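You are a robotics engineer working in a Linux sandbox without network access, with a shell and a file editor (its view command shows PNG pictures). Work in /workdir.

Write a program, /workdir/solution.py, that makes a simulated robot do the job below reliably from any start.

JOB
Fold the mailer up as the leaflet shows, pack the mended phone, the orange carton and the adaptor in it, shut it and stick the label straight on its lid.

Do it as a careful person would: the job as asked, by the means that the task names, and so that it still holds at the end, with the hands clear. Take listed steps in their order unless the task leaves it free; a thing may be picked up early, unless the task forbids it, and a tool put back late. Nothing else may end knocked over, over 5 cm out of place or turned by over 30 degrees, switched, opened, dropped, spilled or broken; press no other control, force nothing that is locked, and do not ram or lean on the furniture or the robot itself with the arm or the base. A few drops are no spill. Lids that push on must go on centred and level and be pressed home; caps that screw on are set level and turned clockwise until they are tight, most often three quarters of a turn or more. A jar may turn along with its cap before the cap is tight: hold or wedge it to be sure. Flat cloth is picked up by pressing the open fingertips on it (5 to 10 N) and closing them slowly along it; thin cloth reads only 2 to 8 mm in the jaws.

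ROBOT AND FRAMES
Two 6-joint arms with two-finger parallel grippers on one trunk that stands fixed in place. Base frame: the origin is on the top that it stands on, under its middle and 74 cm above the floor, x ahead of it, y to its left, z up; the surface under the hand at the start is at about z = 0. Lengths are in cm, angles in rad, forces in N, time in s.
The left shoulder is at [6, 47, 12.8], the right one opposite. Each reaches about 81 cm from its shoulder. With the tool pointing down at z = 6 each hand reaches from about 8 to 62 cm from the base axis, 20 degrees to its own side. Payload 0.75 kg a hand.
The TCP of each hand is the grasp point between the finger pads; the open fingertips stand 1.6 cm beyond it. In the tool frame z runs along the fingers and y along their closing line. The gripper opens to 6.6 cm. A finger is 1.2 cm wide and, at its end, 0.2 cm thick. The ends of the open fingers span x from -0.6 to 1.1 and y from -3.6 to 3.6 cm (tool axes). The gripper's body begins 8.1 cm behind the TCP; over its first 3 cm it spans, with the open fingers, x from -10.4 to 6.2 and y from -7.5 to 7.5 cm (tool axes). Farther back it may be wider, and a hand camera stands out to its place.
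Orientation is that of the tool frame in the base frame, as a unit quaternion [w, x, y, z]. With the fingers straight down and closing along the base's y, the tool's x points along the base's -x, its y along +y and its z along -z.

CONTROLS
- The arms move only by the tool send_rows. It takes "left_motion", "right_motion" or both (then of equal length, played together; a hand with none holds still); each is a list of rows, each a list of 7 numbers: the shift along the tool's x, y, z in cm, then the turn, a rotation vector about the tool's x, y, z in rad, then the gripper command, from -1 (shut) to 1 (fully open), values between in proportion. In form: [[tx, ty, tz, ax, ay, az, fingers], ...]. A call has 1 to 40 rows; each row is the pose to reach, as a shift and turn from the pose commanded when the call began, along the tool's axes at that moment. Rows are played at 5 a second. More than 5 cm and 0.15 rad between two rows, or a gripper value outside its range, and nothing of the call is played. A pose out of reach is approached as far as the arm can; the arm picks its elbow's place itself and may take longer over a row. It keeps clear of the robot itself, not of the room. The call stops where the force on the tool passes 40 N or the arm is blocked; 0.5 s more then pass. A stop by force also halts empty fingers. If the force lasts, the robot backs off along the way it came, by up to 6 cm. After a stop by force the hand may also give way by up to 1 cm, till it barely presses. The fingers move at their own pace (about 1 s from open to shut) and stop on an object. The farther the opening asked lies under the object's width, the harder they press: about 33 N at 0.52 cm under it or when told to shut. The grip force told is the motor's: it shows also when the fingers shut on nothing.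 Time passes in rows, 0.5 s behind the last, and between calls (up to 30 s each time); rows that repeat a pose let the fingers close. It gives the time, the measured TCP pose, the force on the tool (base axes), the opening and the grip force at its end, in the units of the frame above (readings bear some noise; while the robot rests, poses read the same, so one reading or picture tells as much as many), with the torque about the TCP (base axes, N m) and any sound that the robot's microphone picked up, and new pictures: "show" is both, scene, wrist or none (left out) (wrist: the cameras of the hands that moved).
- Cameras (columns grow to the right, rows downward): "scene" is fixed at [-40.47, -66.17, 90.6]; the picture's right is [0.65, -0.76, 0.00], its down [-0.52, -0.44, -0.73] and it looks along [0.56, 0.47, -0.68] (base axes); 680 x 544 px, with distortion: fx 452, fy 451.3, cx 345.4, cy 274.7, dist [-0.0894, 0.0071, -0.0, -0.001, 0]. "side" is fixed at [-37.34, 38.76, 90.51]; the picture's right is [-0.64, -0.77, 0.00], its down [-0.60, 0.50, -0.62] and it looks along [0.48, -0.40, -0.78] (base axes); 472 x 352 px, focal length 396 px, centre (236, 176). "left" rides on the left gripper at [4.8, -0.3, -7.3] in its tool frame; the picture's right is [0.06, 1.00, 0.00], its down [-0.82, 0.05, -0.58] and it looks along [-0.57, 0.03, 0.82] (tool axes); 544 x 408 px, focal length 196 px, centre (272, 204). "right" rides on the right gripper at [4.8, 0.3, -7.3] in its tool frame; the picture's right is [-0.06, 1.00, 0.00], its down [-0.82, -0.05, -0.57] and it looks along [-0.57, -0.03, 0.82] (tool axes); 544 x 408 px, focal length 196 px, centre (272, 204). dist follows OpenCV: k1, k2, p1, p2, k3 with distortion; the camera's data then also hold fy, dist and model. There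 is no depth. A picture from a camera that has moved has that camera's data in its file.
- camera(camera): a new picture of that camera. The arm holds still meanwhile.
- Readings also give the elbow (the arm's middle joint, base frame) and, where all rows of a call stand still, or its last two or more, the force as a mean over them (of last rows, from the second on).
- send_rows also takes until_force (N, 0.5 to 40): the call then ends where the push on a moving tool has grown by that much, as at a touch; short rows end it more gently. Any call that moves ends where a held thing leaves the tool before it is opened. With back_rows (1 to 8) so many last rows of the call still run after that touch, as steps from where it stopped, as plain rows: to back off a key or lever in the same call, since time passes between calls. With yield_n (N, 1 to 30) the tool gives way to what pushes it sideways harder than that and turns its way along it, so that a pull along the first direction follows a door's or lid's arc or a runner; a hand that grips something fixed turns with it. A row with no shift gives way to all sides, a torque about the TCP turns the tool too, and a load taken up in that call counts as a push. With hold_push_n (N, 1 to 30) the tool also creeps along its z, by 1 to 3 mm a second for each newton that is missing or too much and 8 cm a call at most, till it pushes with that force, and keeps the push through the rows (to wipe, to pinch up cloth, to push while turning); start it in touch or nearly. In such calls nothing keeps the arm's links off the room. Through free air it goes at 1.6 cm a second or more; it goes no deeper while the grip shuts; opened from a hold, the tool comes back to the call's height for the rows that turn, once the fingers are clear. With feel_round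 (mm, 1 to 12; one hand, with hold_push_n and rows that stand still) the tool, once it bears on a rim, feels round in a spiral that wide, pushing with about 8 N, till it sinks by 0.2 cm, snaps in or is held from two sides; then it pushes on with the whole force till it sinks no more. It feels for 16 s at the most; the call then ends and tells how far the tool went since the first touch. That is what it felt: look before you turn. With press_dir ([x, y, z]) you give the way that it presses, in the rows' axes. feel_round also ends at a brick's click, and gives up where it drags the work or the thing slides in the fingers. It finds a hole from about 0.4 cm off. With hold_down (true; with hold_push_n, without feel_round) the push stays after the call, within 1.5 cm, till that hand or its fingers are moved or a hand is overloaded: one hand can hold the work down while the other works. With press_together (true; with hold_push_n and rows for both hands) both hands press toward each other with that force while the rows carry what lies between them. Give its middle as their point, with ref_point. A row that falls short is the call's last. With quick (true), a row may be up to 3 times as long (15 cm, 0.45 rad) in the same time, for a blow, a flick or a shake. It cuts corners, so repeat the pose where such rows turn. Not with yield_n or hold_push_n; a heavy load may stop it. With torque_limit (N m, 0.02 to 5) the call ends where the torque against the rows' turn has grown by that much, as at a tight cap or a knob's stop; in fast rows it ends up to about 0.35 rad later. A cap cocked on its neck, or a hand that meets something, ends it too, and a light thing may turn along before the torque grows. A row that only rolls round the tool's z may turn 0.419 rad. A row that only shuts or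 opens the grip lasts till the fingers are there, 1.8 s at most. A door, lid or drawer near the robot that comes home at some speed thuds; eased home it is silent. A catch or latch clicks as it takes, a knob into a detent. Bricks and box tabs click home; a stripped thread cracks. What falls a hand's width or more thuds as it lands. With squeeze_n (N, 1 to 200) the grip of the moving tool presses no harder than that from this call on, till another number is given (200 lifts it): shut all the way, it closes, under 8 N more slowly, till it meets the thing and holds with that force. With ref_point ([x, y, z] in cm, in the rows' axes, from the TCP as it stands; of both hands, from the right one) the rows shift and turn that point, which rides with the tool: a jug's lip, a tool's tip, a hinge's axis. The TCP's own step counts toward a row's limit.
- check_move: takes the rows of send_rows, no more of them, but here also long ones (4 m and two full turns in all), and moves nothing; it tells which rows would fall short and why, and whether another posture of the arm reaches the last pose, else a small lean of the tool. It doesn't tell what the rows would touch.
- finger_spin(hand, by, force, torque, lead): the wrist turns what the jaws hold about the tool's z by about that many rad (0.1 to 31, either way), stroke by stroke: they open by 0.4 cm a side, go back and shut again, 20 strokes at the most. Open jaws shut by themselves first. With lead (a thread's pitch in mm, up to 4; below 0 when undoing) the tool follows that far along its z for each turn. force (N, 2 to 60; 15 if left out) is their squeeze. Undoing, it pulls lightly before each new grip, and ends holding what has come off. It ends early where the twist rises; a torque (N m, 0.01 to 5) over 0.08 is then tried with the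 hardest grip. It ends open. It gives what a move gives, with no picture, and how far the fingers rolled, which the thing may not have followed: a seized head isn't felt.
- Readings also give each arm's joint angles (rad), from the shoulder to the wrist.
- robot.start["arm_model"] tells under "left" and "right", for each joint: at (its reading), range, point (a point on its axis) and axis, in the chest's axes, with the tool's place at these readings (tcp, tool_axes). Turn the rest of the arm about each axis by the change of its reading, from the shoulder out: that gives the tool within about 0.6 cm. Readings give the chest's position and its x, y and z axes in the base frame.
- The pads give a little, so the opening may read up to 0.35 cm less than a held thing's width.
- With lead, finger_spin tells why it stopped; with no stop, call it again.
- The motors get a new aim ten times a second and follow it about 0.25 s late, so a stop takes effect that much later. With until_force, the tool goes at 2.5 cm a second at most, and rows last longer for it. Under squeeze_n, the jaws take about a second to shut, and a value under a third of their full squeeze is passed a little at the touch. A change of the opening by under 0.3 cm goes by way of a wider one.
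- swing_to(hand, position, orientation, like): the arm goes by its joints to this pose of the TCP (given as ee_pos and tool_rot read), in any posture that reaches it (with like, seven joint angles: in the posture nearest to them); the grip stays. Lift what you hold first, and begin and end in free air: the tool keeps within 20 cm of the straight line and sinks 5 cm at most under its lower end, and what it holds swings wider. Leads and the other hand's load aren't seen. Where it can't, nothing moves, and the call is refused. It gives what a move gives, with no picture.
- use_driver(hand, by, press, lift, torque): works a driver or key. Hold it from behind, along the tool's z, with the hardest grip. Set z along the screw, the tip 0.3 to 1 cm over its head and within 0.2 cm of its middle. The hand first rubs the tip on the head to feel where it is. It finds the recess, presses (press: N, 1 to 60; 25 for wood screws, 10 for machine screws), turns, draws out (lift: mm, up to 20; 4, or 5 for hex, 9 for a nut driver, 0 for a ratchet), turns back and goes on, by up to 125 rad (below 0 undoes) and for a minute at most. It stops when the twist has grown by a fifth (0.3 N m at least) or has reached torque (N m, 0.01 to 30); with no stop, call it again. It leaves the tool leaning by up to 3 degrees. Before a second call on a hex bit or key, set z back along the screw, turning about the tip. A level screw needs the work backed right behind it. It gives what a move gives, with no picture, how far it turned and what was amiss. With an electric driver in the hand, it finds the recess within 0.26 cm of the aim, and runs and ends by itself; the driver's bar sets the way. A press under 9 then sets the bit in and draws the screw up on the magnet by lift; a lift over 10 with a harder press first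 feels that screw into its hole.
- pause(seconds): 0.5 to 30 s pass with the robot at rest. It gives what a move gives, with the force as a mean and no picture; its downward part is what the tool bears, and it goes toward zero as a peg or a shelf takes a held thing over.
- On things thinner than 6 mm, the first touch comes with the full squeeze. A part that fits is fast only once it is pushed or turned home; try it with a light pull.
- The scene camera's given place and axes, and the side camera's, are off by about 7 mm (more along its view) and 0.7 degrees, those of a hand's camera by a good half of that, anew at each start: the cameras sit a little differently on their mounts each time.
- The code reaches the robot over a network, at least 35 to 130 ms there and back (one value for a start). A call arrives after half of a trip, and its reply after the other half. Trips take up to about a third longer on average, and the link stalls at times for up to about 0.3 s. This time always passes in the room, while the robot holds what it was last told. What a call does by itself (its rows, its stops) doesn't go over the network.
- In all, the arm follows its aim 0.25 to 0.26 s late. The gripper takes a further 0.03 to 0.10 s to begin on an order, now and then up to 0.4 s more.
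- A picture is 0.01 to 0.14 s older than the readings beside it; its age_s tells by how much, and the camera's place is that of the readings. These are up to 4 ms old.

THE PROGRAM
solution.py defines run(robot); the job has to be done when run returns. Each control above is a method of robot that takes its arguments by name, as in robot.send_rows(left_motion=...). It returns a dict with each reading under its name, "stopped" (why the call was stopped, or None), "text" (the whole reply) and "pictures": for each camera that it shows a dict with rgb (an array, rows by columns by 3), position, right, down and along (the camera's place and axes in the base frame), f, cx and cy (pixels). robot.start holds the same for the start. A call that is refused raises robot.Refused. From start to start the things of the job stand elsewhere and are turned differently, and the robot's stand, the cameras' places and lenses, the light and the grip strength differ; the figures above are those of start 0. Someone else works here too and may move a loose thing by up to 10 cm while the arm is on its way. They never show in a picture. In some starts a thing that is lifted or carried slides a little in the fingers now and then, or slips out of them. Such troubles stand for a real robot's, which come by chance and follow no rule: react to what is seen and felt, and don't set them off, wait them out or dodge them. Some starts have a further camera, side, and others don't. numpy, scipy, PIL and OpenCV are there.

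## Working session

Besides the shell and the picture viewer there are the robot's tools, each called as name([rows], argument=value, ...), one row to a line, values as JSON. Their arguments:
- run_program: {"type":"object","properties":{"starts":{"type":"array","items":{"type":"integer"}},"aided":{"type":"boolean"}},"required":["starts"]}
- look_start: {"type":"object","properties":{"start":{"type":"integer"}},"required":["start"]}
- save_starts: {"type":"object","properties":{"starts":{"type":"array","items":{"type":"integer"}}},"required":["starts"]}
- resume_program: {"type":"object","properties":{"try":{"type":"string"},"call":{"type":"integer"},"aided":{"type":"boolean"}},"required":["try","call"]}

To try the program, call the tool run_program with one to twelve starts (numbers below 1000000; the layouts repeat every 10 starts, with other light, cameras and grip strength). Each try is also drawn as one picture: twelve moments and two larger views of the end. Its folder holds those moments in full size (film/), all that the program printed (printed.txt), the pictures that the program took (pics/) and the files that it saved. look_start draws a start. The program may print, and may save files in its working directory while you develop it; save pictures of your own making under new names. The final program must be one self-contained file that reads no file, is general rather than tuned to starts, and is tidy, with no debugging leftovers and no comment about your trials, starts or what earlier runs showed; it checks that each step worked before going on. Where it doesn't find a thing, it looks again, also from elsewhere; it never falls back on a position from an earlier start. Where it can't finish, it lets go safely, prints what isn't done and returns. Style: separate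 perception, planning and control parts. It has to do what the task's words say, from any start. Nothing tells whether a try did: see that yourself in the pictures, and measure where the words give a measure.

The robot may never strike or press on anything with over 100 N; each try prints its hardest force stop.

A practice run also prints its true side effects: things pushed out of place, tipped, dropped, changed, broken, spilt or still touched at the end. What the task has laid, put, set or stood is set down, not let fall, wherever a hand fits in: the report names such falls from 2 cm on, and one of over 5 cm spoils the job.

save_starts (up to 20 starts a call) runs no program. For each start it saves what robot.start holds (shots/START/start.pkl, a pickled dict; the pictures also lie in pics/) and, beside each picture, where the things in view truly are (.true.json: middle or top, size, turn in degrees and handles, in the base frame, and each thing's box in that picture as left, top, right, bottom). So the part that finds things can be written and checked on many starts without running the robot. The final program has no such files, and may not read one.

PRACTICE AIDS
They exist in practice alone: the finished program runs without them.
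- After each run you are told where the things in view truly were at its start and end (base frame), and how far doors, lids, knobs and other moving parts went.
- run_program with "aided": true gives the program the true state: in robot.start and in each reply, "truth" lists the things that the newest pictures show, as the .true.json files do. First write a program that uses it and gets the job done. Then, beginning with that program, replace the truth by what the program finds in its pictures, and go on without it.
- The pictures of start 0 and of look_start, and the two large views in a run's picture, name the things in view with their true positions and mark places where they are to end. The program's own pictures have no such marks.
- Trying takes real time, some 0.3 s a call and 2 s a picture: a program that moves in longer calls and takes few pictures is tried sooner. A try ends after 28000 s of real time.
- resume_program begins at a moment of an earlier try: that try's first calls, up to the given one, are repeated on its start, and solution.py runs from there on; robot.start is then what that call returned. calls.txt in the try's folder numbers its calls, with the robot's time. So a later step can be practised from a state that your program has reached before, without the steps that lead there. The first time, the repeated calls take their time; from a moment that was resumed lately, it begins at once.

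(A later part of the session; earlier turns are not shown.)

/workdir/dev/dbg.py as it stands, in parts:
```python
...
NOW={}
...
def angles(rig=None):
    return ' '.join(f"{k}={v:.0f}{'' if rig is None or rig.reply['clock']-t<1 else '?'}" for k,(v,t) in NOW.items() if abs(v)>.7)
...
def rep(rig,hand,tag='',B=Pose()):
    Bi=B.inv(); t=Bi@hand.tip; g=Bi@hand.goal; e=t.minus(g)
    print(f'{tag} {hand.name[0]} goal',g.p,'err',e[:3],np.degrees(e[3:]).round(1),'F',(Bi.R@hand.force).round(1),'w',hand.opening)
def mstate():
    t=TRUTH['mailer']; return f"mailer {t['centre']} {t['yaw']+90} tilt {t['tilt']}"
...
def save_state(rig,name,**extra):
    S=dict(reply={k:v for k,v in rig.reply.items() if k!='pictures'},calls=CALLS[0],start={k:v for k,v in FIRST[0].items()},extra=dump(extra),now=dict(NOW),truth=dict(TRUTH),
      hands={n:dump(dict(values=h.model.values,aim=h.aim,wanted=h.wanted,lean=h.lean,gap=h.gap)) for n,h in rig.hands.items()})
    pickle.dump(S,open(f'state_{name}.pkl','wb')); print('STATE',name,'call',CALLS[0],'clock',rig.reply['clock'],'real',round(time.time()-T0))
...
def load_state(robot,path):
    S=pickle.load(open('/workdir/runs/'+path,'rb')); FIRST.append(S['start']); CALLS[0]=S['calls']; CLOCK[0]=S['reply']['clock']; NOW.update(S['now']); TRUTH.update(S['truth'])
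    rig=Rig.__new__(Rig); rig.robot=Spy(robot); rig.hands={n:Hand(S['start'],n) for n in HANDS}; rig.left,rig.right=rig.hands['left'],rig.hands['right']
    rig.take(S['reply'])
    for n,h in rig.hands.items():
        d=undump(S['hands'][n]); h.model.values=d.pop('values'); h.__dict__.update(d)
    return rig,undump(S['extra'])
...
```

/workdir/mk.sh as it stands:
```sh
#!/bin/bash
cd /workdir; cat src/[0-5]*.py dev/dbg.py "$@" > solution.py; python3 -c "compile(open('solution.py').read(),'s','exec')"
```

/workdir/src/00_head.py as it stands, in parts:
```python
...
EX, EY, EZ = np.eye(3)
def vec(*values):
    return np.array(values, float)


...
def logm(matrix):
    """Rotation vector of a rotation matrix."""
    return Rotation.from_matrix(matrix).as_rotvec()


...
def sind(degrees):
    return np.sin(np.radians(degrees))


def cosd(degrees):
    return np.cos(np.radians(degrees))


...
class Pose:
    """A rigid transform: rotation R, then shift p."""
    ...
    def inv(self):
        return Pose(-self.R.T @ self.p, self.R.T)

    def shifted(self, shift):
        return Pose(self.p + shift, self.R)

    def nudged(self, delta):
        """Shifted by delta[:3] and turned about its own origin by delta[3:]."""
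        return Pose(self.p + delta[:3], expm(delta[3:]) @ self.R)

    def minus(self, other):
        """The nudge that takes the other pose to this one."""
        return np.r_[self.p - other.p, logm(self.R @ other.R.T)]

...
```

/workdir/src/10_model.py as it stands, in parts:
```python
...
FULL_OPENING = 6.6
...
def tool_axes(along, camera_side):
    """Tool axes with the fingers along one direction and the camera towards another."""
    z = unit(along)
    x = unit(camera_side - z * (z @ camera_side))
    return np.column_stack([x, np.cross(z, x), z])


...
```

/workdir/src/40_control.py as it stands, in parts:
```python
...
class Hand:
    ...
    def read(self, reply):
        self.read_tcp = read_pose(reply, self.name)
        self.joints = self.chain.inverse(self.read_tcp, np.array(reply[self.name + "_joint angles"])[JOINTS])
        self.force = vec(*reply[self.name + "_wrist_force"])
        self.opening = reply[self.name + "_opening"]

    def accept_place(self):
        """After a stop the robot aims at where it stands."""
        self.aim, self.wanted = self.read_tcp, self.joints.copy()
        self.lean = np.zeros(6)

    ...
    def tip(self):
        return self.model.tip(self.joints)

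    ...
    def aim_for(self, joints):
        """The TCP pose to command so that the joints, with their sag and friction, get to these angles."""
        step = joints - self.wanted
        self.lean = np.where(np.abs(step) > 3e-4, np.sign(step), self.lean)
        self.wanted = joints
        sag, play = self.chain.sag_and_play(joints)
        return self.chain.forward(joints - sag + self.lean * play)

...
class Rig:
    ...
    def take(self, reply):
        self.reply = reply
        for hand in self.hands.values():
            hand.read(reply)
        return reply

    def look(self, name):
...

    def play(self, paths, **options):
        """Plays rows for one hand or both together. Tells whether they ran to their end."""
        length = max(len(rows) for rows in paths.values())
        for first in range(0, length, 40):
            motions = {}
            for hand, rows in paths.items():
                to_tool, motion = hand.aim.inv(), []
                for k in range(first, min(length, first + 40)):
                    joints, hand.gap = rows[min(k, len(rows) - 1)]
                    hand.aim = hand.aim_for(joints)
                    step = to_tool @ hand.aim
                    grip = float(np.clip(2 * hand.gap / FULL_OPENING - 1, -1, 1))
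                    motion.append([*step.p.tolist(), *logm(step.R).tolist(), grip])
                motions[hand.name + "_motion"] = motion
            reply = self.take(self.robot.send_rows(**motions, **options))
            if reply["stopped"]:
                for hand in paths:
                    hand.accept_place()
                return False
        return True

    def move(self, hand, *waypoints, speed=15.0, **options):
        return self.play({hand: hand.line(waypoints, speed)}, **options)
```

run_program(starts=[4], aided=true)

```text
start 4: the program crashed; ended at 62 s after 30 calls; force stops 0; side effects: send box lid is still touched; picture: runs/008_start4/film.png
truly, at the start (base frame, cm): mailer middle [17.5, -6.2, 0.2], turned -90.0 degrees; mended phone middle [5.6, 23.2, 0.8], turned -80.0 degrees; mailer inside top [17.9, -6.2, 0.3], turned -90.0 degrees; orange carton middle [15.2, 32.7, 0.8], turned -48.0 degrees; adaptor middle [33.2, 15.6, 1.1], turned -78.0 degrees; label middle [29.4, -33.5, 7.5], turned -90.0 degrees; mailer lid middle [36.8, -6.2, 0.2], turned to -0.0 degrees (shut 90.0, open 0.0); mailer back wall middle [27.3, -6.2, 0.2], turned to -0.0 degrees (shut 90.0, open 0.0); mailer right lid wing middle [36.8, -18.0, 0.2], turned to 0.0 degrees (shut 90.0, open 0.0); mailer tuck flap middle [46.0, -6.2, 0.2], turned to -0.0 degrees (shut 90.0, open 0.0); mailer right back ear middle [27.1, -18.9, 0.2], turned to 0.0 degrees (shut 90.0, open 0.0); mailer left lid wing middle [36.8, 5.7, 0.2], turned to 0.0 degrees (shut 90.0, open 0.0); brown tape roll middle [54.5, 40.0, 2.4], turned -90.0 degrees; mailer left back ear middle [27.1, 6.6, 0.2], turned to 0.0 degrees (shut 90.0, open 0.0); mailer right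 outer wall middle [17.5, -20.1, 0.2], turned to 0.0 degrees (shut 90.0, open 0.0); label feeder middle [33.2, -33.4, 3.8], turned -90.0 degrees
truly, at the end (base frame, cm): mailer middle [17.5, -6.1, 0.2], turned -90.0 degrees; mended phone middle [5.6, 23.2, 0.8], turned -80.0 degrees; mailer inside top [17.9, -6.1, 0.3], turned -90.0 degrees; orange carton middle [15.2, 32.7, 0.8], turned -48.0 degrees; adaptor middle [33.2, 15.6, 1.1], turned -78.0 degrees; label middle [29.4, -33.5, 7.5], turned -90.0 degrees; mailer lid middle [36.8, -6.2, 0.2], turned to 0.0 degrees (shut 90.0, open 0.0); mailer left lid wing middle [36.8, 5.7, 0.2], turned to 0.0 degrees (shut 90.0, open 0.0); mailer back wall middle [27.3, -6.2, 0.2], turned to -0.0 degrees (shut 90.0, open 0.0); mailer tuck flap middle [46.0, -6.2, 0.2], turned to 0.0 degrees (shut 90.0, open 0.0); mailer left back ear middle [27.1, 6.6, 0.2], turned to 0.0 degrees (shut 90.0, open 0.0); mailer right lid wing middle [36.8, -18.0, 0.2], turned to 0.0 degrees (shut 90.0, open 0.0); mailer right back ear middle [27.1, -18.9, 0.2], turned to 0.0 degrees (shut 90.0, open 0.0); mailer left outer wall middle [17.6, 7.8, 0.2], turned to 0.0 degrees (shut 90.0, open 0.0); mailer left wall top middle [17.6, 11.6, 0.2], turned to -0.0 degrees (shut 90.0, open 0.0); mailer left inner wall middle [17.6, 15.5, 0.2], turned to -0.0 degrees (shut 90.0, open 0.0)
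truly, parts that move: mailer lid turns from 90 (shut) to 0 (open) degrees: -0 at the start, -0 to -0 on the way, 0 at the end; mailer back wall turns from 90 (shut) to 0 (open) degrees: -0 at the start, -0 to -0 on the way, -0 at the end; mailer right lid wing turns from 90 (shut) to 0 (open) degrees: 0 at the start, 0 to 0 on the way, 0 at the end; mailer tuck flap turns from 90 (shut) to 0 (open) degrees: -0 at the start, -0 to -0 on the way, 0 at the end; mailer right back ear turns from 90 (shut) to 0 (open) degrees: 0 at the start, 0 to 0 on the way, 0 at the end; mailer left lid wing turns from 90 (shut) to 0 (open) degrees: 0 at the start, 0 to 0 on the way, 0 at the end; mailer left back ear turns from 90 (shut) to 0 (open) degrees: 0 at the start, 0 to 0 on the way, 0 at the end; mailer right outer wall turns from 90 (shut) to 0 (open) degrees: 0 at the start, 0 to 0 on the way, -0 at the end
fingers True [-0.96  0.28  1.56]
[0.92 0.64 0.9  0.37 0.29]
fingers True [-0.47 -0.08 -0.21]
[0.88 0.65 0.93 0.37 0.28 1.59 0.38 0.65 0.74 0.48]
[ 0.46  0.12  0.49 -2.09 -0.8   0.43] [-0.06 -0.2  -0.05] [ 0.09 -0.46] [-0.95  0.28  1.56]
[-0.63 -0.24  0.58  1.92 -1.15  1.91] [ 0.06  0.2  -0.17] [ 0.15 -0.29] [-0.46 -0.09 -0.19]
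[17.84 -6.02  0.  ] 0.02018895996853752 mailer [17.5, -6.2, 0.2] 0.0 tilt 0
STATE cal call 24 clock 49.3 real 49
above l goal [2.  3.  1.3] err [-0.3  -0.08  0.01] [-0.1  0.1 -0.4] F [ 0.9 -2.2  5. ] w 0.0
press l goal [ 2.  3. -0.] err [-0.19 -0.11  0.16] [-0.1  0.1 -0.4] F [ 0.7 -2.8  9.9] w 0.0
above l goal [18.   4.   1.3] err [-0.03 -0.03 -0.01] [ 0.1  0.2 -0.2] F [ 1.6 -1.8  4.6] w 0.0
press l goal [18.  4.  0.] err [-0.02 -0.12  0.27] [-0.1 -0.  -0.1] F [ 1.9 -0.5  7.6] w 0.0
Traceback (most recent call last):
  File "solution.py", line 721, in run
    rig.move(hand,P.shifted(8*EZ))
    ~~~~~~~~^^^^^^^^^^^^^^^^^^^^^^
  File "solution.py", line 634, in move
    return self.play({hand: hand.line(waypoints, speed)}, **options)
           ~~~~~~~~~^^^^^^^^^^^^^^^^^^^^^^^^^^^^^^^^^^^^^^^^^^^^^^^^
  File "solution.py", line 626, in play
    reply = self.take(self.robot.send_rows(**motions, **options))
                      ~~~~~~~~~~~~~~~~~~~~^^^^^^^^^^^^^^^^^^^^^^
  File "solution.py", line 656, in g
    r=f(**kw); CALLS[0]+=1; _note(r); return r
Refused: row 1 steps farther than a row can; nothing moved
```

```bash
cd /workdir; head -12 runs/008*/printed.txt; ls runs/008*
```

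```text
fingers True [-0.96  0.28  1.56]
[0.92 0.64 0.9  0.37 0.29]
fingers True [-0.47 -0.08 -0.21]
[0.88 0.65 0.93 0.37 0.28 1.59 0.38 0.65 0.74 0.48]
[ 0.46  0.12  0.49 -2.09 -0.8   0.43] [-0.06 -0.2  -0.05] [ 0.09 -0.46] [-0.95  0.28  1.56]
[-0.63 -0.24  0.58  1.92 -1.15  1.91] [ 0.06  0.2  -0.17] [ 0.15 -0.29] [-0.46 -0.09 -0.19]
[17.84 -6.02  0.  ] 0.02018895996853752 mailer [17.5, -6.2, 0.2] 0.0 tilt 0
STATE cal call 24 clock 49.3 real 49
above l goal [2.  3.  1.3] err [-0.3  -0.08  0.01] [-0.1  0.1 -0.4] F [ 0.9 -2.2  5. ] w 0.0
press l goal [ 2.  3. -0.] err [-0.19 -0.11  0.16] [-0.1  0.1 -0.4] F [ 0.7 -2.8  9.9] w 0.0
above l goal [18.   4.   1.3] err [-0.03 -0.03 -0.01] [ 0.1  0.2 -0.2] F [ 1.6 -1.8  4.6] w 0.0
press l goal [18.  4.  0.] err [-0.02 -0.12  0.27] [-0.1 -0.  -0.1] F [ 1.9 -0.5  7.6] w 0.0
calls.txt
film
film.png
pics
printed.txt
solution.py
state_cal.pkl
```

```bash
cd /workdir; python3 - <<'E'
s=open('src/40_control.py').read()
a=s.index("    def play("); b=s.index("    def move(")
s=s[:a]+'''    def play(self, paths, **options):
        """Plays rows for one hand or both together. Tells whether they ran to their end."""
        rows, last = [], {hand: hand.aim for hand in paths}
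        for k in range(max(len(path) for path in paths.values())):
            row = {hand: path[min(k, len(path) - 1)] for hand, path in paths.items()}
            aims = {hand: hand.aim_for(joints) for hand, (joints, _) in row.items()}
            steps = {hand: aims[hand].minus(last[hand]) for hand in paths}
            parts = int(max(max(np.linalg.norm(d[:3]) / 4.8, np.linalg.norm(d[3:]) / 0.145) for d in steps.values())) + 1
            rows += [{hand: (last[hand].nudged(steps[hand] * i / parts), row[hand][1]) for hand in paths}
                     for i in range(1, parts + 1)]
            last = aims
        for first in range(0, len(rows), 40):
            motions = {}
            for hand in paths:
                to_tool, motion = hand.aim.inv(), []
                for row in rows[first:first + 40]:
                    hand.aim, hand.gap = row[hand]
                    step = to_tool @ hand.aim
                    grip = float(np.clip(2 * hand.gap / FULL_OPENING - 1, -1, 1))
                    motion.append([*step.p.tolist(), *logm(step.R).tolist(), grip])
                motions[hand.name + "_motion"] = motion
            if self.take(self.robot.send_rows(**motions, **options))["stopped"]:
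                for hand in paths:
                    hand.accept_place()
                return False
        return True

'''+s[b:]
open('src/40_control.py','w').write(s)
E
cat > dev/e5.py <<'E'
def run(robot):
    rig,S=load_state(robot,'008_start4/state_cal.pkl'); B=S['B']; L,R=rig.left,rig.right
    H=B@Pose((0,-3,.3),tool_axes(vec(0,.5,-1),vec(0,-1,0)))
    rig.move(R,H.shifted(10*EZ),H.shifted(EZ)); rig.move(R,H.shifted(-.8*EZ),speed=3); rep(rig,R,'hold',B)
    A=tool_axes(vec(0,-sind(35),-cosd(35)),vec(-1,0,0))
    def at(v,z,**k): rig.move(L,B@Pose((0,v,z),A),speed=3); rep(rig,L,'',B)
    rig.move(L,(B@Pose((0,25.8,8),A),0),B@Pose((0,25.8,1),A))
    at(25.8,-.1); at(25.8,.15); at(25.2,.15); at(24.8,.15); at(24.5,.15)
    for v,z in((24.5,.6),(24.4,1.2),(24,2),(22,3)):
        at(v,z); rig.look('right'); print(angles(rig),mstate())
    save_state(rig,'a',B=B)
E
./mk.sh dev/e5.py
```

```text
(no output)
```

resume_program(try="008_start4", call=24, aided=true)

```text
start 4: the program ran to its end; ended at 67 s after 16 calls; force stops 0; side effects: send box is still touched; picture: runs/009_start4/film.png
truly, at the start (base frame, cm): mailer middle [17.5, -6.2, 0.2], turned -90.0 degrees; mended phone middle [5.6, 23.2, 0.8], turned -80.0 degrees; mailer inside top [17.9, -6.2, 0.3], turned -90.0 degrees; orange carton middle [15.2, 32.7, 0.8], turned -48.0 degrees; adaptor middle [33.2, 15.6, 1.1], turned -78.0 degrees; label middle [29.4, -33.5, 7.5], turned -90.0 degrees; mailer lid middle [36.8, -6.2, 0.2], turned to -0.0 degrees (shut 90.0, open 0.0); mailer back wall middle [27.3, -6.2, 0.2], turned to -0.0 degrees (shut 90.0, open 0.0); mailer right lid wing middle [36.8, -18.0, 0.2], turned to 0.0 degrees (shut 90.0, open 0.0);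 mailer tuck flap middle [46.0, -6.2, 0.2], turned to -0.0 degrees (shut 90.0, open 0.0); mailer right back ear middle [27.1, -18.9, 0.2], turned to 0.0 degrees (shut 90.0, open 0.0); mailer left lid wing middle [36.8, 5.7, 0.2], turned to 0.0 degrees (shut 90.0, open 0.0); brown tape roll middle [54.5, 40.0, 2.4], turned -90.0 degrees; mailer left back ear middle [27.1, 6.6, 0.2], turned to 0.0 degrees (shut 90.0, open 0.0); mailer right outer wall middle [17.5, -20.1, 0.2], turned to 0.0 degrees (shut 90.0, open 0.0); label feeder middle [33.2, -33.4, 3.8], turned -90.0 degrees
truly, at the end (base frame, cm): mailer middle [17.6, -6.1, 0.2], turned -90.0 degrees; mended phone middle [5.6, 23.2, 0.8], turned -80.0 degrees; mailer inside top [18.0, -6.1, 0.3], turned -90.0 degrees; orange carton middle [15.2, 32.7, 0.8], turned -48.0 degrees; adaptor middle [33.2, 15.6, 1.1], turned -78.0 degrees; label middle [29.4, -33.5, 7.5], turned -90.0 degrees; mailer left inner wall middle [17.6, 15.5, 0.2], turned to 0.0 degrees (shut 90.0, open 0.0); mailer left wall top middle [17.6, 11.7, 0.2], turned to -0.0 degrees (shut 90.0, open 0.0); mailer left outer wall middle [17.6, 7.8, 0.2], turned to 0.0 degrees (shut 90.0, open 0.0); mailer back wall middle [27.3, -6.1, 0.2], turned to 0.0 degrees (shut 90.0, open 0.0); mailer front wall middle [7.9, -6.1, 0.2], turned to 0.0 degrees (shut 90.0, open 0.0); mailer right outer wall middle [17.5, -20.0, 0.2], turned to 0.0 degrees (shut 90.0, open 0.0); mailer right back ear middle [27.1, -18.9, 0.2], turned to 0.0 degrees (shut 90.0, open 0.0); mailer right front ear middle [8.0, -18.8, 0.2], turned to 0.0 degrees (shut 90.0, open 0.0); mailer left back ear middle [27.1, 6.7, 0.2], turned to 0.0 degrees (shut 90.0, open 0.0);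 mailer right wall top middle [17.5, -23.9, 0.2], turned to -0.0 degrees (shut 90.0, open 0.0)
truly, parts that move: mailer lid turns from 90 (shut) to 0 (open) degrees: -0 at the start, -0 to -0 on the way, -0 at the end; mailer back wall turns from 90 (shut) to 0 (open) degrees: -0 at the start, -0 to -0 on the way, 0 at the end; mailer right lid wing turns from 90 (shut) to 0 (open) degrees: 0 at the start, 0 to 0 on the way, 0 at the end; mailer tuck flap turns from 90 (shut) to 0 (open) degrees: -0 at the start, -0 to -0 on the way, -0 at the end; mailer right back ear turns from 90 (shut) to 0 (open) degrees: 0 at the start, 0 to 0 on the way, 0 at the end; mailer left lid wing turns from 90 (shut) to 0 (open) degrees: 0 at the start, 0 to 0 on the way, 0 at the end; mailer left back ear turns from 90 (shut) to 0 (open) degrees: 0 at the start, 0 to 0 on the way, 0 at the end; mailer right outer wall turns from 90 (shut) to 0 (open) degrees: 0 at the start, 0 to 0 on the way, 0 at the end
hold r goal [ 0.  -3.  -0.5] err [0.07 0.09 0.88] [ 0.7 -0.3 -0.2] F [ -2.4 -13.1  28.3] w 6.57
 l goal [ 0.  25.8 -0.1] err [-0.01 -0.16  0.08] [-0.1 -0.2 -0. ] F [ 1.7 -0.   4.2] w 0.0
 l goal [ 0.   25.8   0.15] err [ 0.04 -0.17  0.07] [-0.1 -0.   0.3] F [ 0.4  0.8 -5.1] w 0.0
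 l goal [-0.   25.2   0.15] err [ 0.2  -0.27  0.11] [-0.4 -0.1  0.1] F [-4.   6.3  2.6] w 0.0
 l goal [-0.   24.8   0.15] err [ 0.12 -0.25  0.09] [-0.4 -0.2 -0.1] F [-4.4  6.8  1.6] w 0.0
 l goal [-0.   24.5   0.15] err [ 0.23 -0.22  0.08] [-0.4  0.1  0.3] F [-4.9  8.6  3.9] w 0.0
 l goal [ 0.  24.5  0.6] err [ 0.16 -0.2  -0.  ] [-0.1  0.1  0.3] F [-0.2  0.6 -6.3] w 0.0
 mailer [17.6, -6.1, 0.2] 0.0 tilt 0
 l goal [ 0.  24.4  1.2] err [ 0.22 -0.21  0.09] [-0.2 -0.1  0.4] F [-0.8  0.4 -5.7] w 0.0
 mailer [17.6, -6.1, 0.2] 0.0 tilt 0
 l goal [ 0. 24.  2.] err [ 0.2  -0.14  0.1 ] [-0.2 -0.   0.4] F [ 0.3  0.4 -6.7] w 0.0
 mailer [17.6, -6.1, 0.2] 0.0 tilt 0
 l goal [-0. 22.  3.] err [ 0.3  -0.08  0.15] [-0.4 -0.5  0.3] F [-4.8  6.7  0.4] w 0.0
 mailer [17.6, -6.1, 0.2] 0.0 tilt 0
STATE a call 40 clock 67.2 real 71
```

```bash
cd /workdir; cat > dev/e5.py <<'E'
def run(robot):
    rig,S=load_state(robot,'008_start4/state_cal.pkl'); B=S['B']; L,R=rig.left,rig.right
    H=B@Pose((0,-3,.3),tool_axes(vec(0,.5,-1),vec(0,-1,0)))
    rig.move(R,H.shifted(10*EZ),H.shifted(EZ)); rig.move(R,H.shifted(-.5*EZ),speed=3); rep(rig,R,'hold',B)
    for tilt in (35,15,50):
        A=tool_axes(vec(0,-sind(tilt),-cosd(tilt)),vec(-1,0,0))
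        def at(v,z,**k): rig.move(L,B@Pose((0,v,z),A),speed=3); rep(rig,L,'',B)
        rig.move(L,(B@Pose((0,25.8,8),A),0),B@Pose((0,25.8,1),A))
        at(25.8,-.3); at(25.8,-.5); z0=L.tip.p[2]; at(25.8,z0+.05); at(25.3,z0+.03); at(25,z0+.03); at(24.7,z0+.03); at(24.4,z0+.03)
        for v,z in((24.4,.4),(24.3,1.2),(22,3)):
            at(v,z)
        rig.look('right'); print(angles(rig),mstate())
        if NOW['innerL'][0]>2 or NOW['outerL'][0]>2: break
    save_state(rig,'a',B=B)
E
./mk.sh dev/e5.py
```

```text
(no output)
```

resume_program(try="008_start4", call=24, aided=true)

```text
start 4: the program ran to its end; ended at 94 s after 38 calls; force stops 1, the hardest at 40 N; side effects: send box is still touched; picture: runs/010_start4/film.png
truly, at the start (base frame, cm): mailer middle [17.5, -6.2, 0.2], turned -90.0 degrees; mended phone middle [5.6, 23.2, 0.8], turned -80.0 degrees; mailer inside top [17.9, -6.2, 0.3], turned -90.0 degrees; orange carton middle [15.2, 32.7, 0.8], turned -48.0 degrees; adaptor middle [33.2, 15.6, 1.1], turned -78.0 degrees; label middle [29.4, -33.5, 7.5], turned -90.0 degrees; mailer lid middle [36.8, -6.2, 0.2], turned to -0.0 degrees (shut 90.0, open 0.0); mailer back wall middle [27.3, -6.2, 0.2], turned to -0.0 degrees (shut 90.0, open 0.0); mailer right lid wing middle [36.8, -18.0, 0.2], turned to 0.0 degrees (shut 90.0, open 0.0); mailer tuck flap middle [46.0, -6.2, 0.2], turned to -0.0 degrees (shut 90.0, open 0.0); mailer right back ear middle [27.1, -18.9, 0.2], turned to 0.0 degrees (shut 90.0, open 0.0); mailer left lid wing middle [36.8, 5.7, 0.2], turned to 0.0 degrees (shut 90.0, open 0.0); brown tape roll middle [54.5, 40.0, 2.4], turned -90.0 degrees; mailer left back ear middle [27.1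, 6.6, 0.2], turned to 0.0 degrees (shut 90.0, open 0.0); mailer right outer wall middle [17.5, -20.1, 0.2], turned to 0.0 degrees (shut 90.0, open 0.0); label feeder middle [33.2, -33.4, 3.8], turned -90.0 degrees
truly, at the end (base frame, cm): mailer middle [17.7, -6.8, 0.2], turned -90.0 degrees; mended phone middle [5.6, 23.2, 0.8], turned -80.0 degrees; mailer inside top [18.1, -6.8, 0.3], turned -90.0 degrees; orange carton middle [14.0, 33.5, 0.8], turned -41.0 degrees; adaptor middle [33.2, 15.6, 1.1], turned -78.0 degrees; label middle [29.4, -33.5, 7.5], turned -90.0 degrees; mailer left inner wall middle [17.8, 14.8, 0.2], turned to 0.3 degrees (shut 90.0, open 0.0); mailer left wall top middle [17.8, 11.0, 0.2], turned to 0.2 degrees (shut 90.0, open 0.0); mailer front wall middle [8.0, -6.8, 0.2], turned to 0.1 degrees (shut 90.0, open 0.0); mailer back wall middle [27.4, -6.8, 0.2], turned to 0.0 degrees (shut 90.0, open 0.0); mailer left outer wall middle [17.7, 7.1, 0.2], turned to -0.0 degrees (shut 90.0, open 0.0); mailer right outer wall middle [17.7, -20.7, 0.2], turned to 0.0 degrees (shut 90.0, open 0.0); mailer right front ear middle [8.1, -19.5, 0.2], turned to 0.1 degrees (shut 90.0, open 0.0); mailer right back ear middle [27.3, -19.6, 0.2], turned to 0.1 degrees (shut 90.0, open 0.0); mailer left back ear middle [27.3, 5.9, 0.2], turned to 0.0 degrees (shut 90.0, open 0.0); mailer right wall top middle [17.7, -24.6, 0.2], turned to -0.0 degrees (shut 90.0, open 0.0)
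truly, parts that move: mailer lid turns from 90 (shut) to 0 (open) degrees: -0 at the start, -0 to -0 on the way, -0 at the end; mailer back wall turns from 90 (shut) to 0 (open) degrees: -0 at the start, -0 to -0 on the way, 0 at the end; mailer right lid wing turns from 90 (shut) to 0 (open) degrees: 0 at the start, 0 to 0 on the way, 0 at the end; mailer tuck flap turns from 90 (shut) to 0 (open) degrees: -0 at the start, -0 to -0 on the way, -0 at the end; mailer right back ear turns from 90 (shut) to 0 (open) degrees: 0 at the start, 0 to 0.1 on the way, 0.1 at the end; mailer left lid wing turns from 90 (shut) to 0 (open) degrees: 0 at the start, 0 to 0 on the way, 0 at the end; mailer left back ear turns from 90 (shut) to 0 (open) degrees: 0 at the start, 0 to 0 on the way, 0 at the end; mailer right outer wall turns from 90 (shut) to 0 (open) degrees: 0 at the start, 0 to 0 on the way, 0 at the end
  0.51] [-0.6 -0.2  0.4] F [-3.9  8.7  1.6] w 0.0
   >> call 44 stops so far: 1, the hardest at 40 N
 l goal [-0.   25.    0.03] err [ 0.09 -0.27  0.32] [-0.5 -0.2  0.4] F [-3.2  7.6  1.8] w 0.0
   >> call 45 stops so far: 1, the hardest at 40 N
 l goal [-0.   24.7   0.03] err [ 0.15 -0.35  0.39] [-0.6 -0.2  0.3] F [-5.4  7.7  0.3] w 0.0
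   >> call 46 stops so far: 1, the hardest at 40 N
 l goal [-0.   24.4   0.03] err [ 0.23 -0.3   0.35] [-0.5 -0.1  0.2] F [-3.2  7.1  1.5] w 0.0
   >> call 47 stops so far: 1, the hardest at 40 N
 l goal [-0.  24.4  0.4] err [ 0.21 -0.28  0.43] [-0.6 -0.1  0.3] F [ 1.  -0.4 -8.5] w 0.0
   >> call 48 stops so far: 1, the hardest at 40 N
 l goal [ 0.  24.3  1.2] err [ 0.3  -0.33  0.44] [-0.6 -0.2  0.5] F [ 0.5  0.3 -7.9] w 0.0
   >> call 49 stops so far: 1, the hardest at 40 N
 l goal [ 0. 22.  3.] err [ 0.21 -0.38  0.53] [-0.6 -0.1  0.5] F [-3.3  8.4 -1.3] w 0.0
 mailer [17.7, -6.8, 0.2] 0.0 tilt 0
   >> call 51 stops so far: 1, the hardest at 40 N
   >> call 52 stops so far: 1, the hardest at 40 N
 l goal [-0.  25.8 -0.3] err [ 0.52 -0.75  1.05] [-2.  -1.2 -0.1] F [ 0.9 -2.8 20.2] w 0.0
   >> call 53 stops so far: 1, the hardest at 40 N
 l goal [-0.  25.8 -0.5] err [ 0.54 -0.83  1.14] [-2.3 -1.6 -0.3] F [ 0.2 -2.9 22.5] w 0.0
   >> call 54 stops so far: 1, the hardest at 40 N
 l goal [-0.   25.8   0.69] err [ 0.31 -0.37  0.32] [-0.6 -0.1  0.3] F [ 0.   0.8 -8.5] w 0.0
   >> call 55 stops so far: 1, the hardest at 40 N
 l goal [-0.   25.3   0.67] err [ 0.41 -0.32  0.38] [-0.8 -0.4  0.3] F [-4.2  5.6  2.4] w 0.0
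   >> call 56 stops so far: 1, the hardest at 40 N
 l goal [-0.   25.    0.67] err [ 0.52 -0.35  0.45] [-0.9 -0.2  0.4] F [-4.9  5.1  2.4] w 0.0
   >> call 57 stops so far: 1, the hardest at 40 N
 l goal [-0.   24.7   0.67] err [ 0.46 -0.31  0.44] [-0.8 -0.3  0.2] F [-4.1  6.8  3.5] w 0.0
   >> call 58 stops so far: 1, the hardest at 40 N
 l goal [-0.   24.4   0.67] err [ 0.52 -0.33  0.46] [-0.8 -0.2  0.4] F [-4.4  6.   3.4] w 0.0
   >> call 59 stops so far: 1, the hardest at 40 N
 l goal [-0.  24.4  0.4] err [ 0.3  -0.38  0.47] [-0.7 -0.2  0. ] F [ 0.1 -1.9  3.5] w 0.0
   >> call 60 stops so far: 1, the hardest at 40 N
 l goal [-0.  24.3  1.2] err [ 0.37 -0.37  0.39] [-0.8 -0.1  0.4] F [-0.8  2.4 -9.7] w 0.0
   >> call 61 stops so far: 1, the hardest at 40 N
 l goal [-0. 22.  3.] err [ 0.27 -0.25  0.36] [-0.6 -0.2  0.4] F [ 0.9  1.5 -8.6] w 0.0
 mailer [17.7, -6.8, 0.2] 0.0 tilt 0
STATE a call 62 clock 93.8 real 71
```

```bash
cd /workdir && wc -l src/*.py dev/*.py && cat src/00_head.py src/10_model.py
```

```text
  110 src/00_head.py
  151 src/10_model.py
  247 src/20_vision.py
  133 src/40_control.py
   60 dev/base.py
   76 dev/dbg.py
   22 dev/e1.py
   19 dev/e2.py
   30 dev/e3.py
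   12 dev/e4.py
   14 dev/e5.py
   30 dev/kin.py
   56 dev/model.py
  960 total
"""Fold a roll-end mailer, pack three things in it, shut it and label it.

The file has five parts: geometry, models, perception, control and the job.
Lengths are in cm, forces in N, panel angles in degrees, joint angles in rad.
"""
import cv2
import numpy as np
from scipy.ndimage import map_coordinates
from scipy.spatial.transform import Rotation


class Failed(Exception):
    """A step could not be done."""


# =============================================================================
# Geometry
# =============================================================================

EX, EY, EZ = np.eye(3)


def vec(*values):
    return np.array(values, float)


def unit(v):
    v = np.asarray(v, float)
    return v / np.linalg.norm(v)


def expm(rotvec):
    """Rotation matrix of a rotation vector."""
    angle = np.sqrt(rotvec @ rotvec)
    if angle < 1e-12:
        return np.eye(3)
    x, y, z = rotvec / angle
    k = np.array([[0, -z, y], [z, 0, -x], [-y, x, 0]])
    return np.eye(3) + np.sin(angle) * k + (1 - np.cos(angle)) * k @ k


def logm(matrix):
    """Rotation vector of a rotation matrix."""
    return Rotation.from_matrix(matrix).as_rotvec()


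def turn(axis, degrees):
    return expm(unit(axis) * np.radians(degrees))


def sind(degrees):
    return np.sin(np.radians(degrees))


def cosd(degrees):
    return np.cos(np.radians(degrees))


def heading(v):
    return np.degrees(np.arctan2(v[1], v[0]))


def wrap(degrees, period=360.0):
    return (degrees + period / 2) % period - period / 2


class Pose:
    """A rigid transform: rotation R, then shift p."""

    def __init__(self, p=(0, 0, 0), R=np.eye(3)):
        self.p, self.R = np.array(p, float), np.array(R, float)

    def __matmul__(self, other):
        if isinstance(other, Pose):
            return Pose(self.p + self.R @ other.p, self.R @ other.R)
        return np.asarray(other, float) @ self.R.T + self.p

    def inv(self):
        return Pose(-self.R.T @ self.p, self.R.T)

    def shifted(self, shift):
        return Pose(self.p + shift, self.R)

    def nudged(self, delta):
        """Shifted by delta[:3] and turned about its own origin by delta[3:]."""
        return Pose(self.p + delta[:3], expm(delta[3:]) @ self.R)

    def minus(self, other):
        """The nudge that takes the other pose to this one."""
        return np.r_[self.p - other.p, logm(self.R @ other.R.T)]

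    @property
    def yaw(self):
        return heading(self.R[:, 0])


def flat_pose(x, y, yaw, z=0.0):
    return Pose((x, y, z), turn(EZ, yaw))


def hinge(point, axis, degrees):
    """The transform that turns about a line."""
    rot = turn(axis, degrees)
    return Pose(point - rot @ np.asarray(point, float), rot)


def jacobian(function, x, step=1e-5):
    value = function(x)
    return value, np.array([(function(x + d) - value) / step for d in np.eye(len(x)) * step]).T


# =============================================================================
# Models: the mailer, the gripper and the arms
# =============================================================================

# The mailer's frame has its origin under the middle of the base, x (u) towards
# the lid, y (v) to the left and z up.
CARD = 0.3
HALF_DEPTH, HALF_WIDTH, WALL = 6.15, 10.3, 7.1
LID_LENGTH, LID_HALF_WIDTH = 11.95, 9.2
SIDES = {"L": 1, "R": -1}


def _make_panels():
    """name: (parent, point on the crease, its axis, outline in the flat blank)."""
    panels = {
        "base": (None, None, None, [(-6.15, -10.3), (6.15, -10.3), (6.15, 10.3), (-6.15, 10.3)]),
        "front": ("base", (-6.15, 0), (0, 1),
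                  [(-6.15, -10), (-6.15, 10), (-13.25, 10), (-13.25, 1.1), (-12.5, 0.8),
                   (-12.15, 0), (-12.5, -0.8), (-13.25, -1.1), (-13.25, -10)]),
        "back": ("base", (6.15, 0), (0, -1), [(6.15, -10), (13.25, -10), (13.25, 10), (6.15, 10)]),
        "lid": ("back", (13.25, 0), (0, -1), [(13.25, -9.2), (25.2, -9.2), (25.2, 9.2), (13.25, 9.2)]),
        "tuck": ("lid", (25.2, 0), (0, -1),
                 [(25.2, -8.8), (29.9, -8.8), (31.25, -8.2), (31.8, -6.8), (31.8, 6.8),
                  (31.25, 8.2), (29.9, 8.8), (25.2, 8.8)]),
    }
    ear = [(6.5, 10), (13.0, 10), (12.85, 13.2), (11.45, 15.7), (6.9, 15.7), (6.5, 15.2)]
    wing = [(13.6, 9.2), (24.5, 9.2), (22.4, 15.4), (18.6, 15.4), (16.6, 14.2), (15.1, 12.75), (14.1, 11.2)]
    for side, s in SIDES.items():
        def add(name, parent, crease, outline, su=1):
            mirrored = [(su * u, s * v) for u, v in outline][::s * su]
            panels[name + side] = (parent, (0, s * crease), (s, 0), mirrored)
        add("outer", "base", 10.3, [(-6.27, 10.3), (6.27, 10.3), (6.27, 17.4), (-6.27, 17.4)])
        add("top", "outer" + side, 17.4, [(-5.85, 17.4), (5.85, 17.4), (5.85, 18.1), (-5.85, 18.1)])
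        add("inner", "top" + side, 18.1, [(-5.85, 18.1), (5.85, 18.1), (5.55, 24.95), (-5.55, 24.95)])
        add("frontear", "front", 10.0, ear, -1)
        add("backear", "back", 10.0, ear)
        add("wing", "lid", 9.2, wing)
    return panels


PANELS = _make_panels()
OUTLINES = {name: np.array([(u, v, CARD / 2) for u, v in panel[3]]) for name, panel in PANELS.items()}


def panel_poses(angles):
    """For each panel the transform from the flat blank to its folded place."""
    poses = {"base": Pose()}
    for name, (parent, point, axis, _) in PANELS.items():
        if parent:
            angle = angles.get(name, 0.0)
            poses[name] = poses[parent]
            if angle:
                poses[name] = poses[parent] @ hinge(vec(*point, CARD / 2), vec(*axis, 0), angle)
    return poses


# Poses of a hand are those of its tip: the point between the fingers' ends.
TIP = Pose((0.23, 0, 1.65))
FULL_OPENING = 6.6
FINGER_HALF_WIDTH, FINGER_END = 0.5, 0.23


def tool_axes(along, camera_side):
    """Tool axes with the fingers along one direction and the camera towards another."""
    z = unit(along)
    x = unit(camera_side - z * (z @ camera_side))
    return np.column_stack([x, np.cross(z, x), z])


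DOWN = tool_axes(-EZ, -EX)
JOINTS = [0, 1, 3, 4, 5, 6]


class Chain:
    """An arm's nominal kinematics, as its motors read it."""

    def __init__(self, start, hand):
        model, chest = start["arm_model"][hand], vec(*start["chest position"])
        self.home = np.array(model["at"])[JOINTS]
        self.limits = np.array(model["range"])[JOINTS]
        self.points = np.array(model["point"])[JOINTS] + chest
        self.axes = np.array([unit(a) for a in np.array(model["axis"])[JOINTS]])
        self.tcp = Pose(chest + model["tcp"], Rotation.from_matrix(np.array(model["tool_axes"]).T).as_matrix())

    def links(self, q):
        """The TCP's pose, and a point and the axis of each joint."""
        rot, shift, points, axes = np.eye(3), np.zeros(3), [], []
        for point, axis, angle in zip(self.points, self.axes, q - self.home):
            points.append(rot @ point + shift)
            axes.append(rot @ axis)
            step = expm(axis * angle)
            shift = shift + rot @ (point - step @ point)
            rot = rot @ step
        return Pose(shift, rot) @ self.tcp, np.array(points), np.array(axes)

    def forward(self, q):
        return self.links(q)[0]

    def inverse(self, goal, seed):
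        q = np.array(seed, float)
        for _ in range(80):
            pose, points, axes = self.links(q)
            error = goal.minus(pose) * [1, 1, 1, 20, 20, 20]
            if np.abs(error).max() < 1e-3:
                break
            jac = np.vstack([np.cross(axes, pose.p - points).T, 20 * axes.T])
            step = np.linalg.solve(jac.T @ jac + 0.01 * np.eye(6), jac.T @ error)
            q += step * min(1.0, 0.3 / np.abs(step).max())
        return q

    def sag_and_play(self, q):
        """Per joint: how far it hangs from its aim, and half the width of its dead band."""
        pose, points, axes = self.links(q)
        lever = np.einsum("ij,ij->i", axes, np.cross(pose @ vec(-1, 0, -11) - points, -EZ))
        sag = vec(0, 0.38 * lever[1], 9.7, 1.1 * lever[3], 0.4 * lever[4], 0)
        play = vec(1.8, 0.29 * abs(lever[1]), 9.0, 3.6, 4.2, 4.5)
        return sag / 1000, play / 1000


class ArmModel:
    """Where an arm's tip and camera truly are at given motor readings.

    The 17 calibration values are the joints' offsets, a shift and tilt of the
    arm's foot, and the error of the camera's mount.
    """

    SPREAD = np.r_[[0.015] * 3, [0.04] * 3, [0.25] * 3, [0.005] * 2, [0.6, 0.6, 1.0], [0.006] * 3]

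    def __init__(self, chain, mount):
        self.chain, self.nominal_mount = chain, mount
        self.values = np.zeros(17)

    def foot(self, values):
        rot, point = expm(np.r_[values[9:11], 0]), self.chain.points[0]
        return Pose(point - rot @ point + values[6:9], rot)

    def tcp(self, q, values):
        return self.foot(values) @ self.chain.forward(q + values[:6])

    def tip(self, q):
        return self.tcp(q, self.values) @ TIP

    def camera(self, q, values=None):
        values = self.values if values is None else values
        return self.tcp(q, values) @ self.nominal_mount.nudged(values[11:])

    def joints_for(self, tip, seed):
        offsets = self.values[:6]
        return self.chain.inverse(self.foot(self.values).inv() @ tip @ TIP.inv(), seed + offsets) - offsets
```

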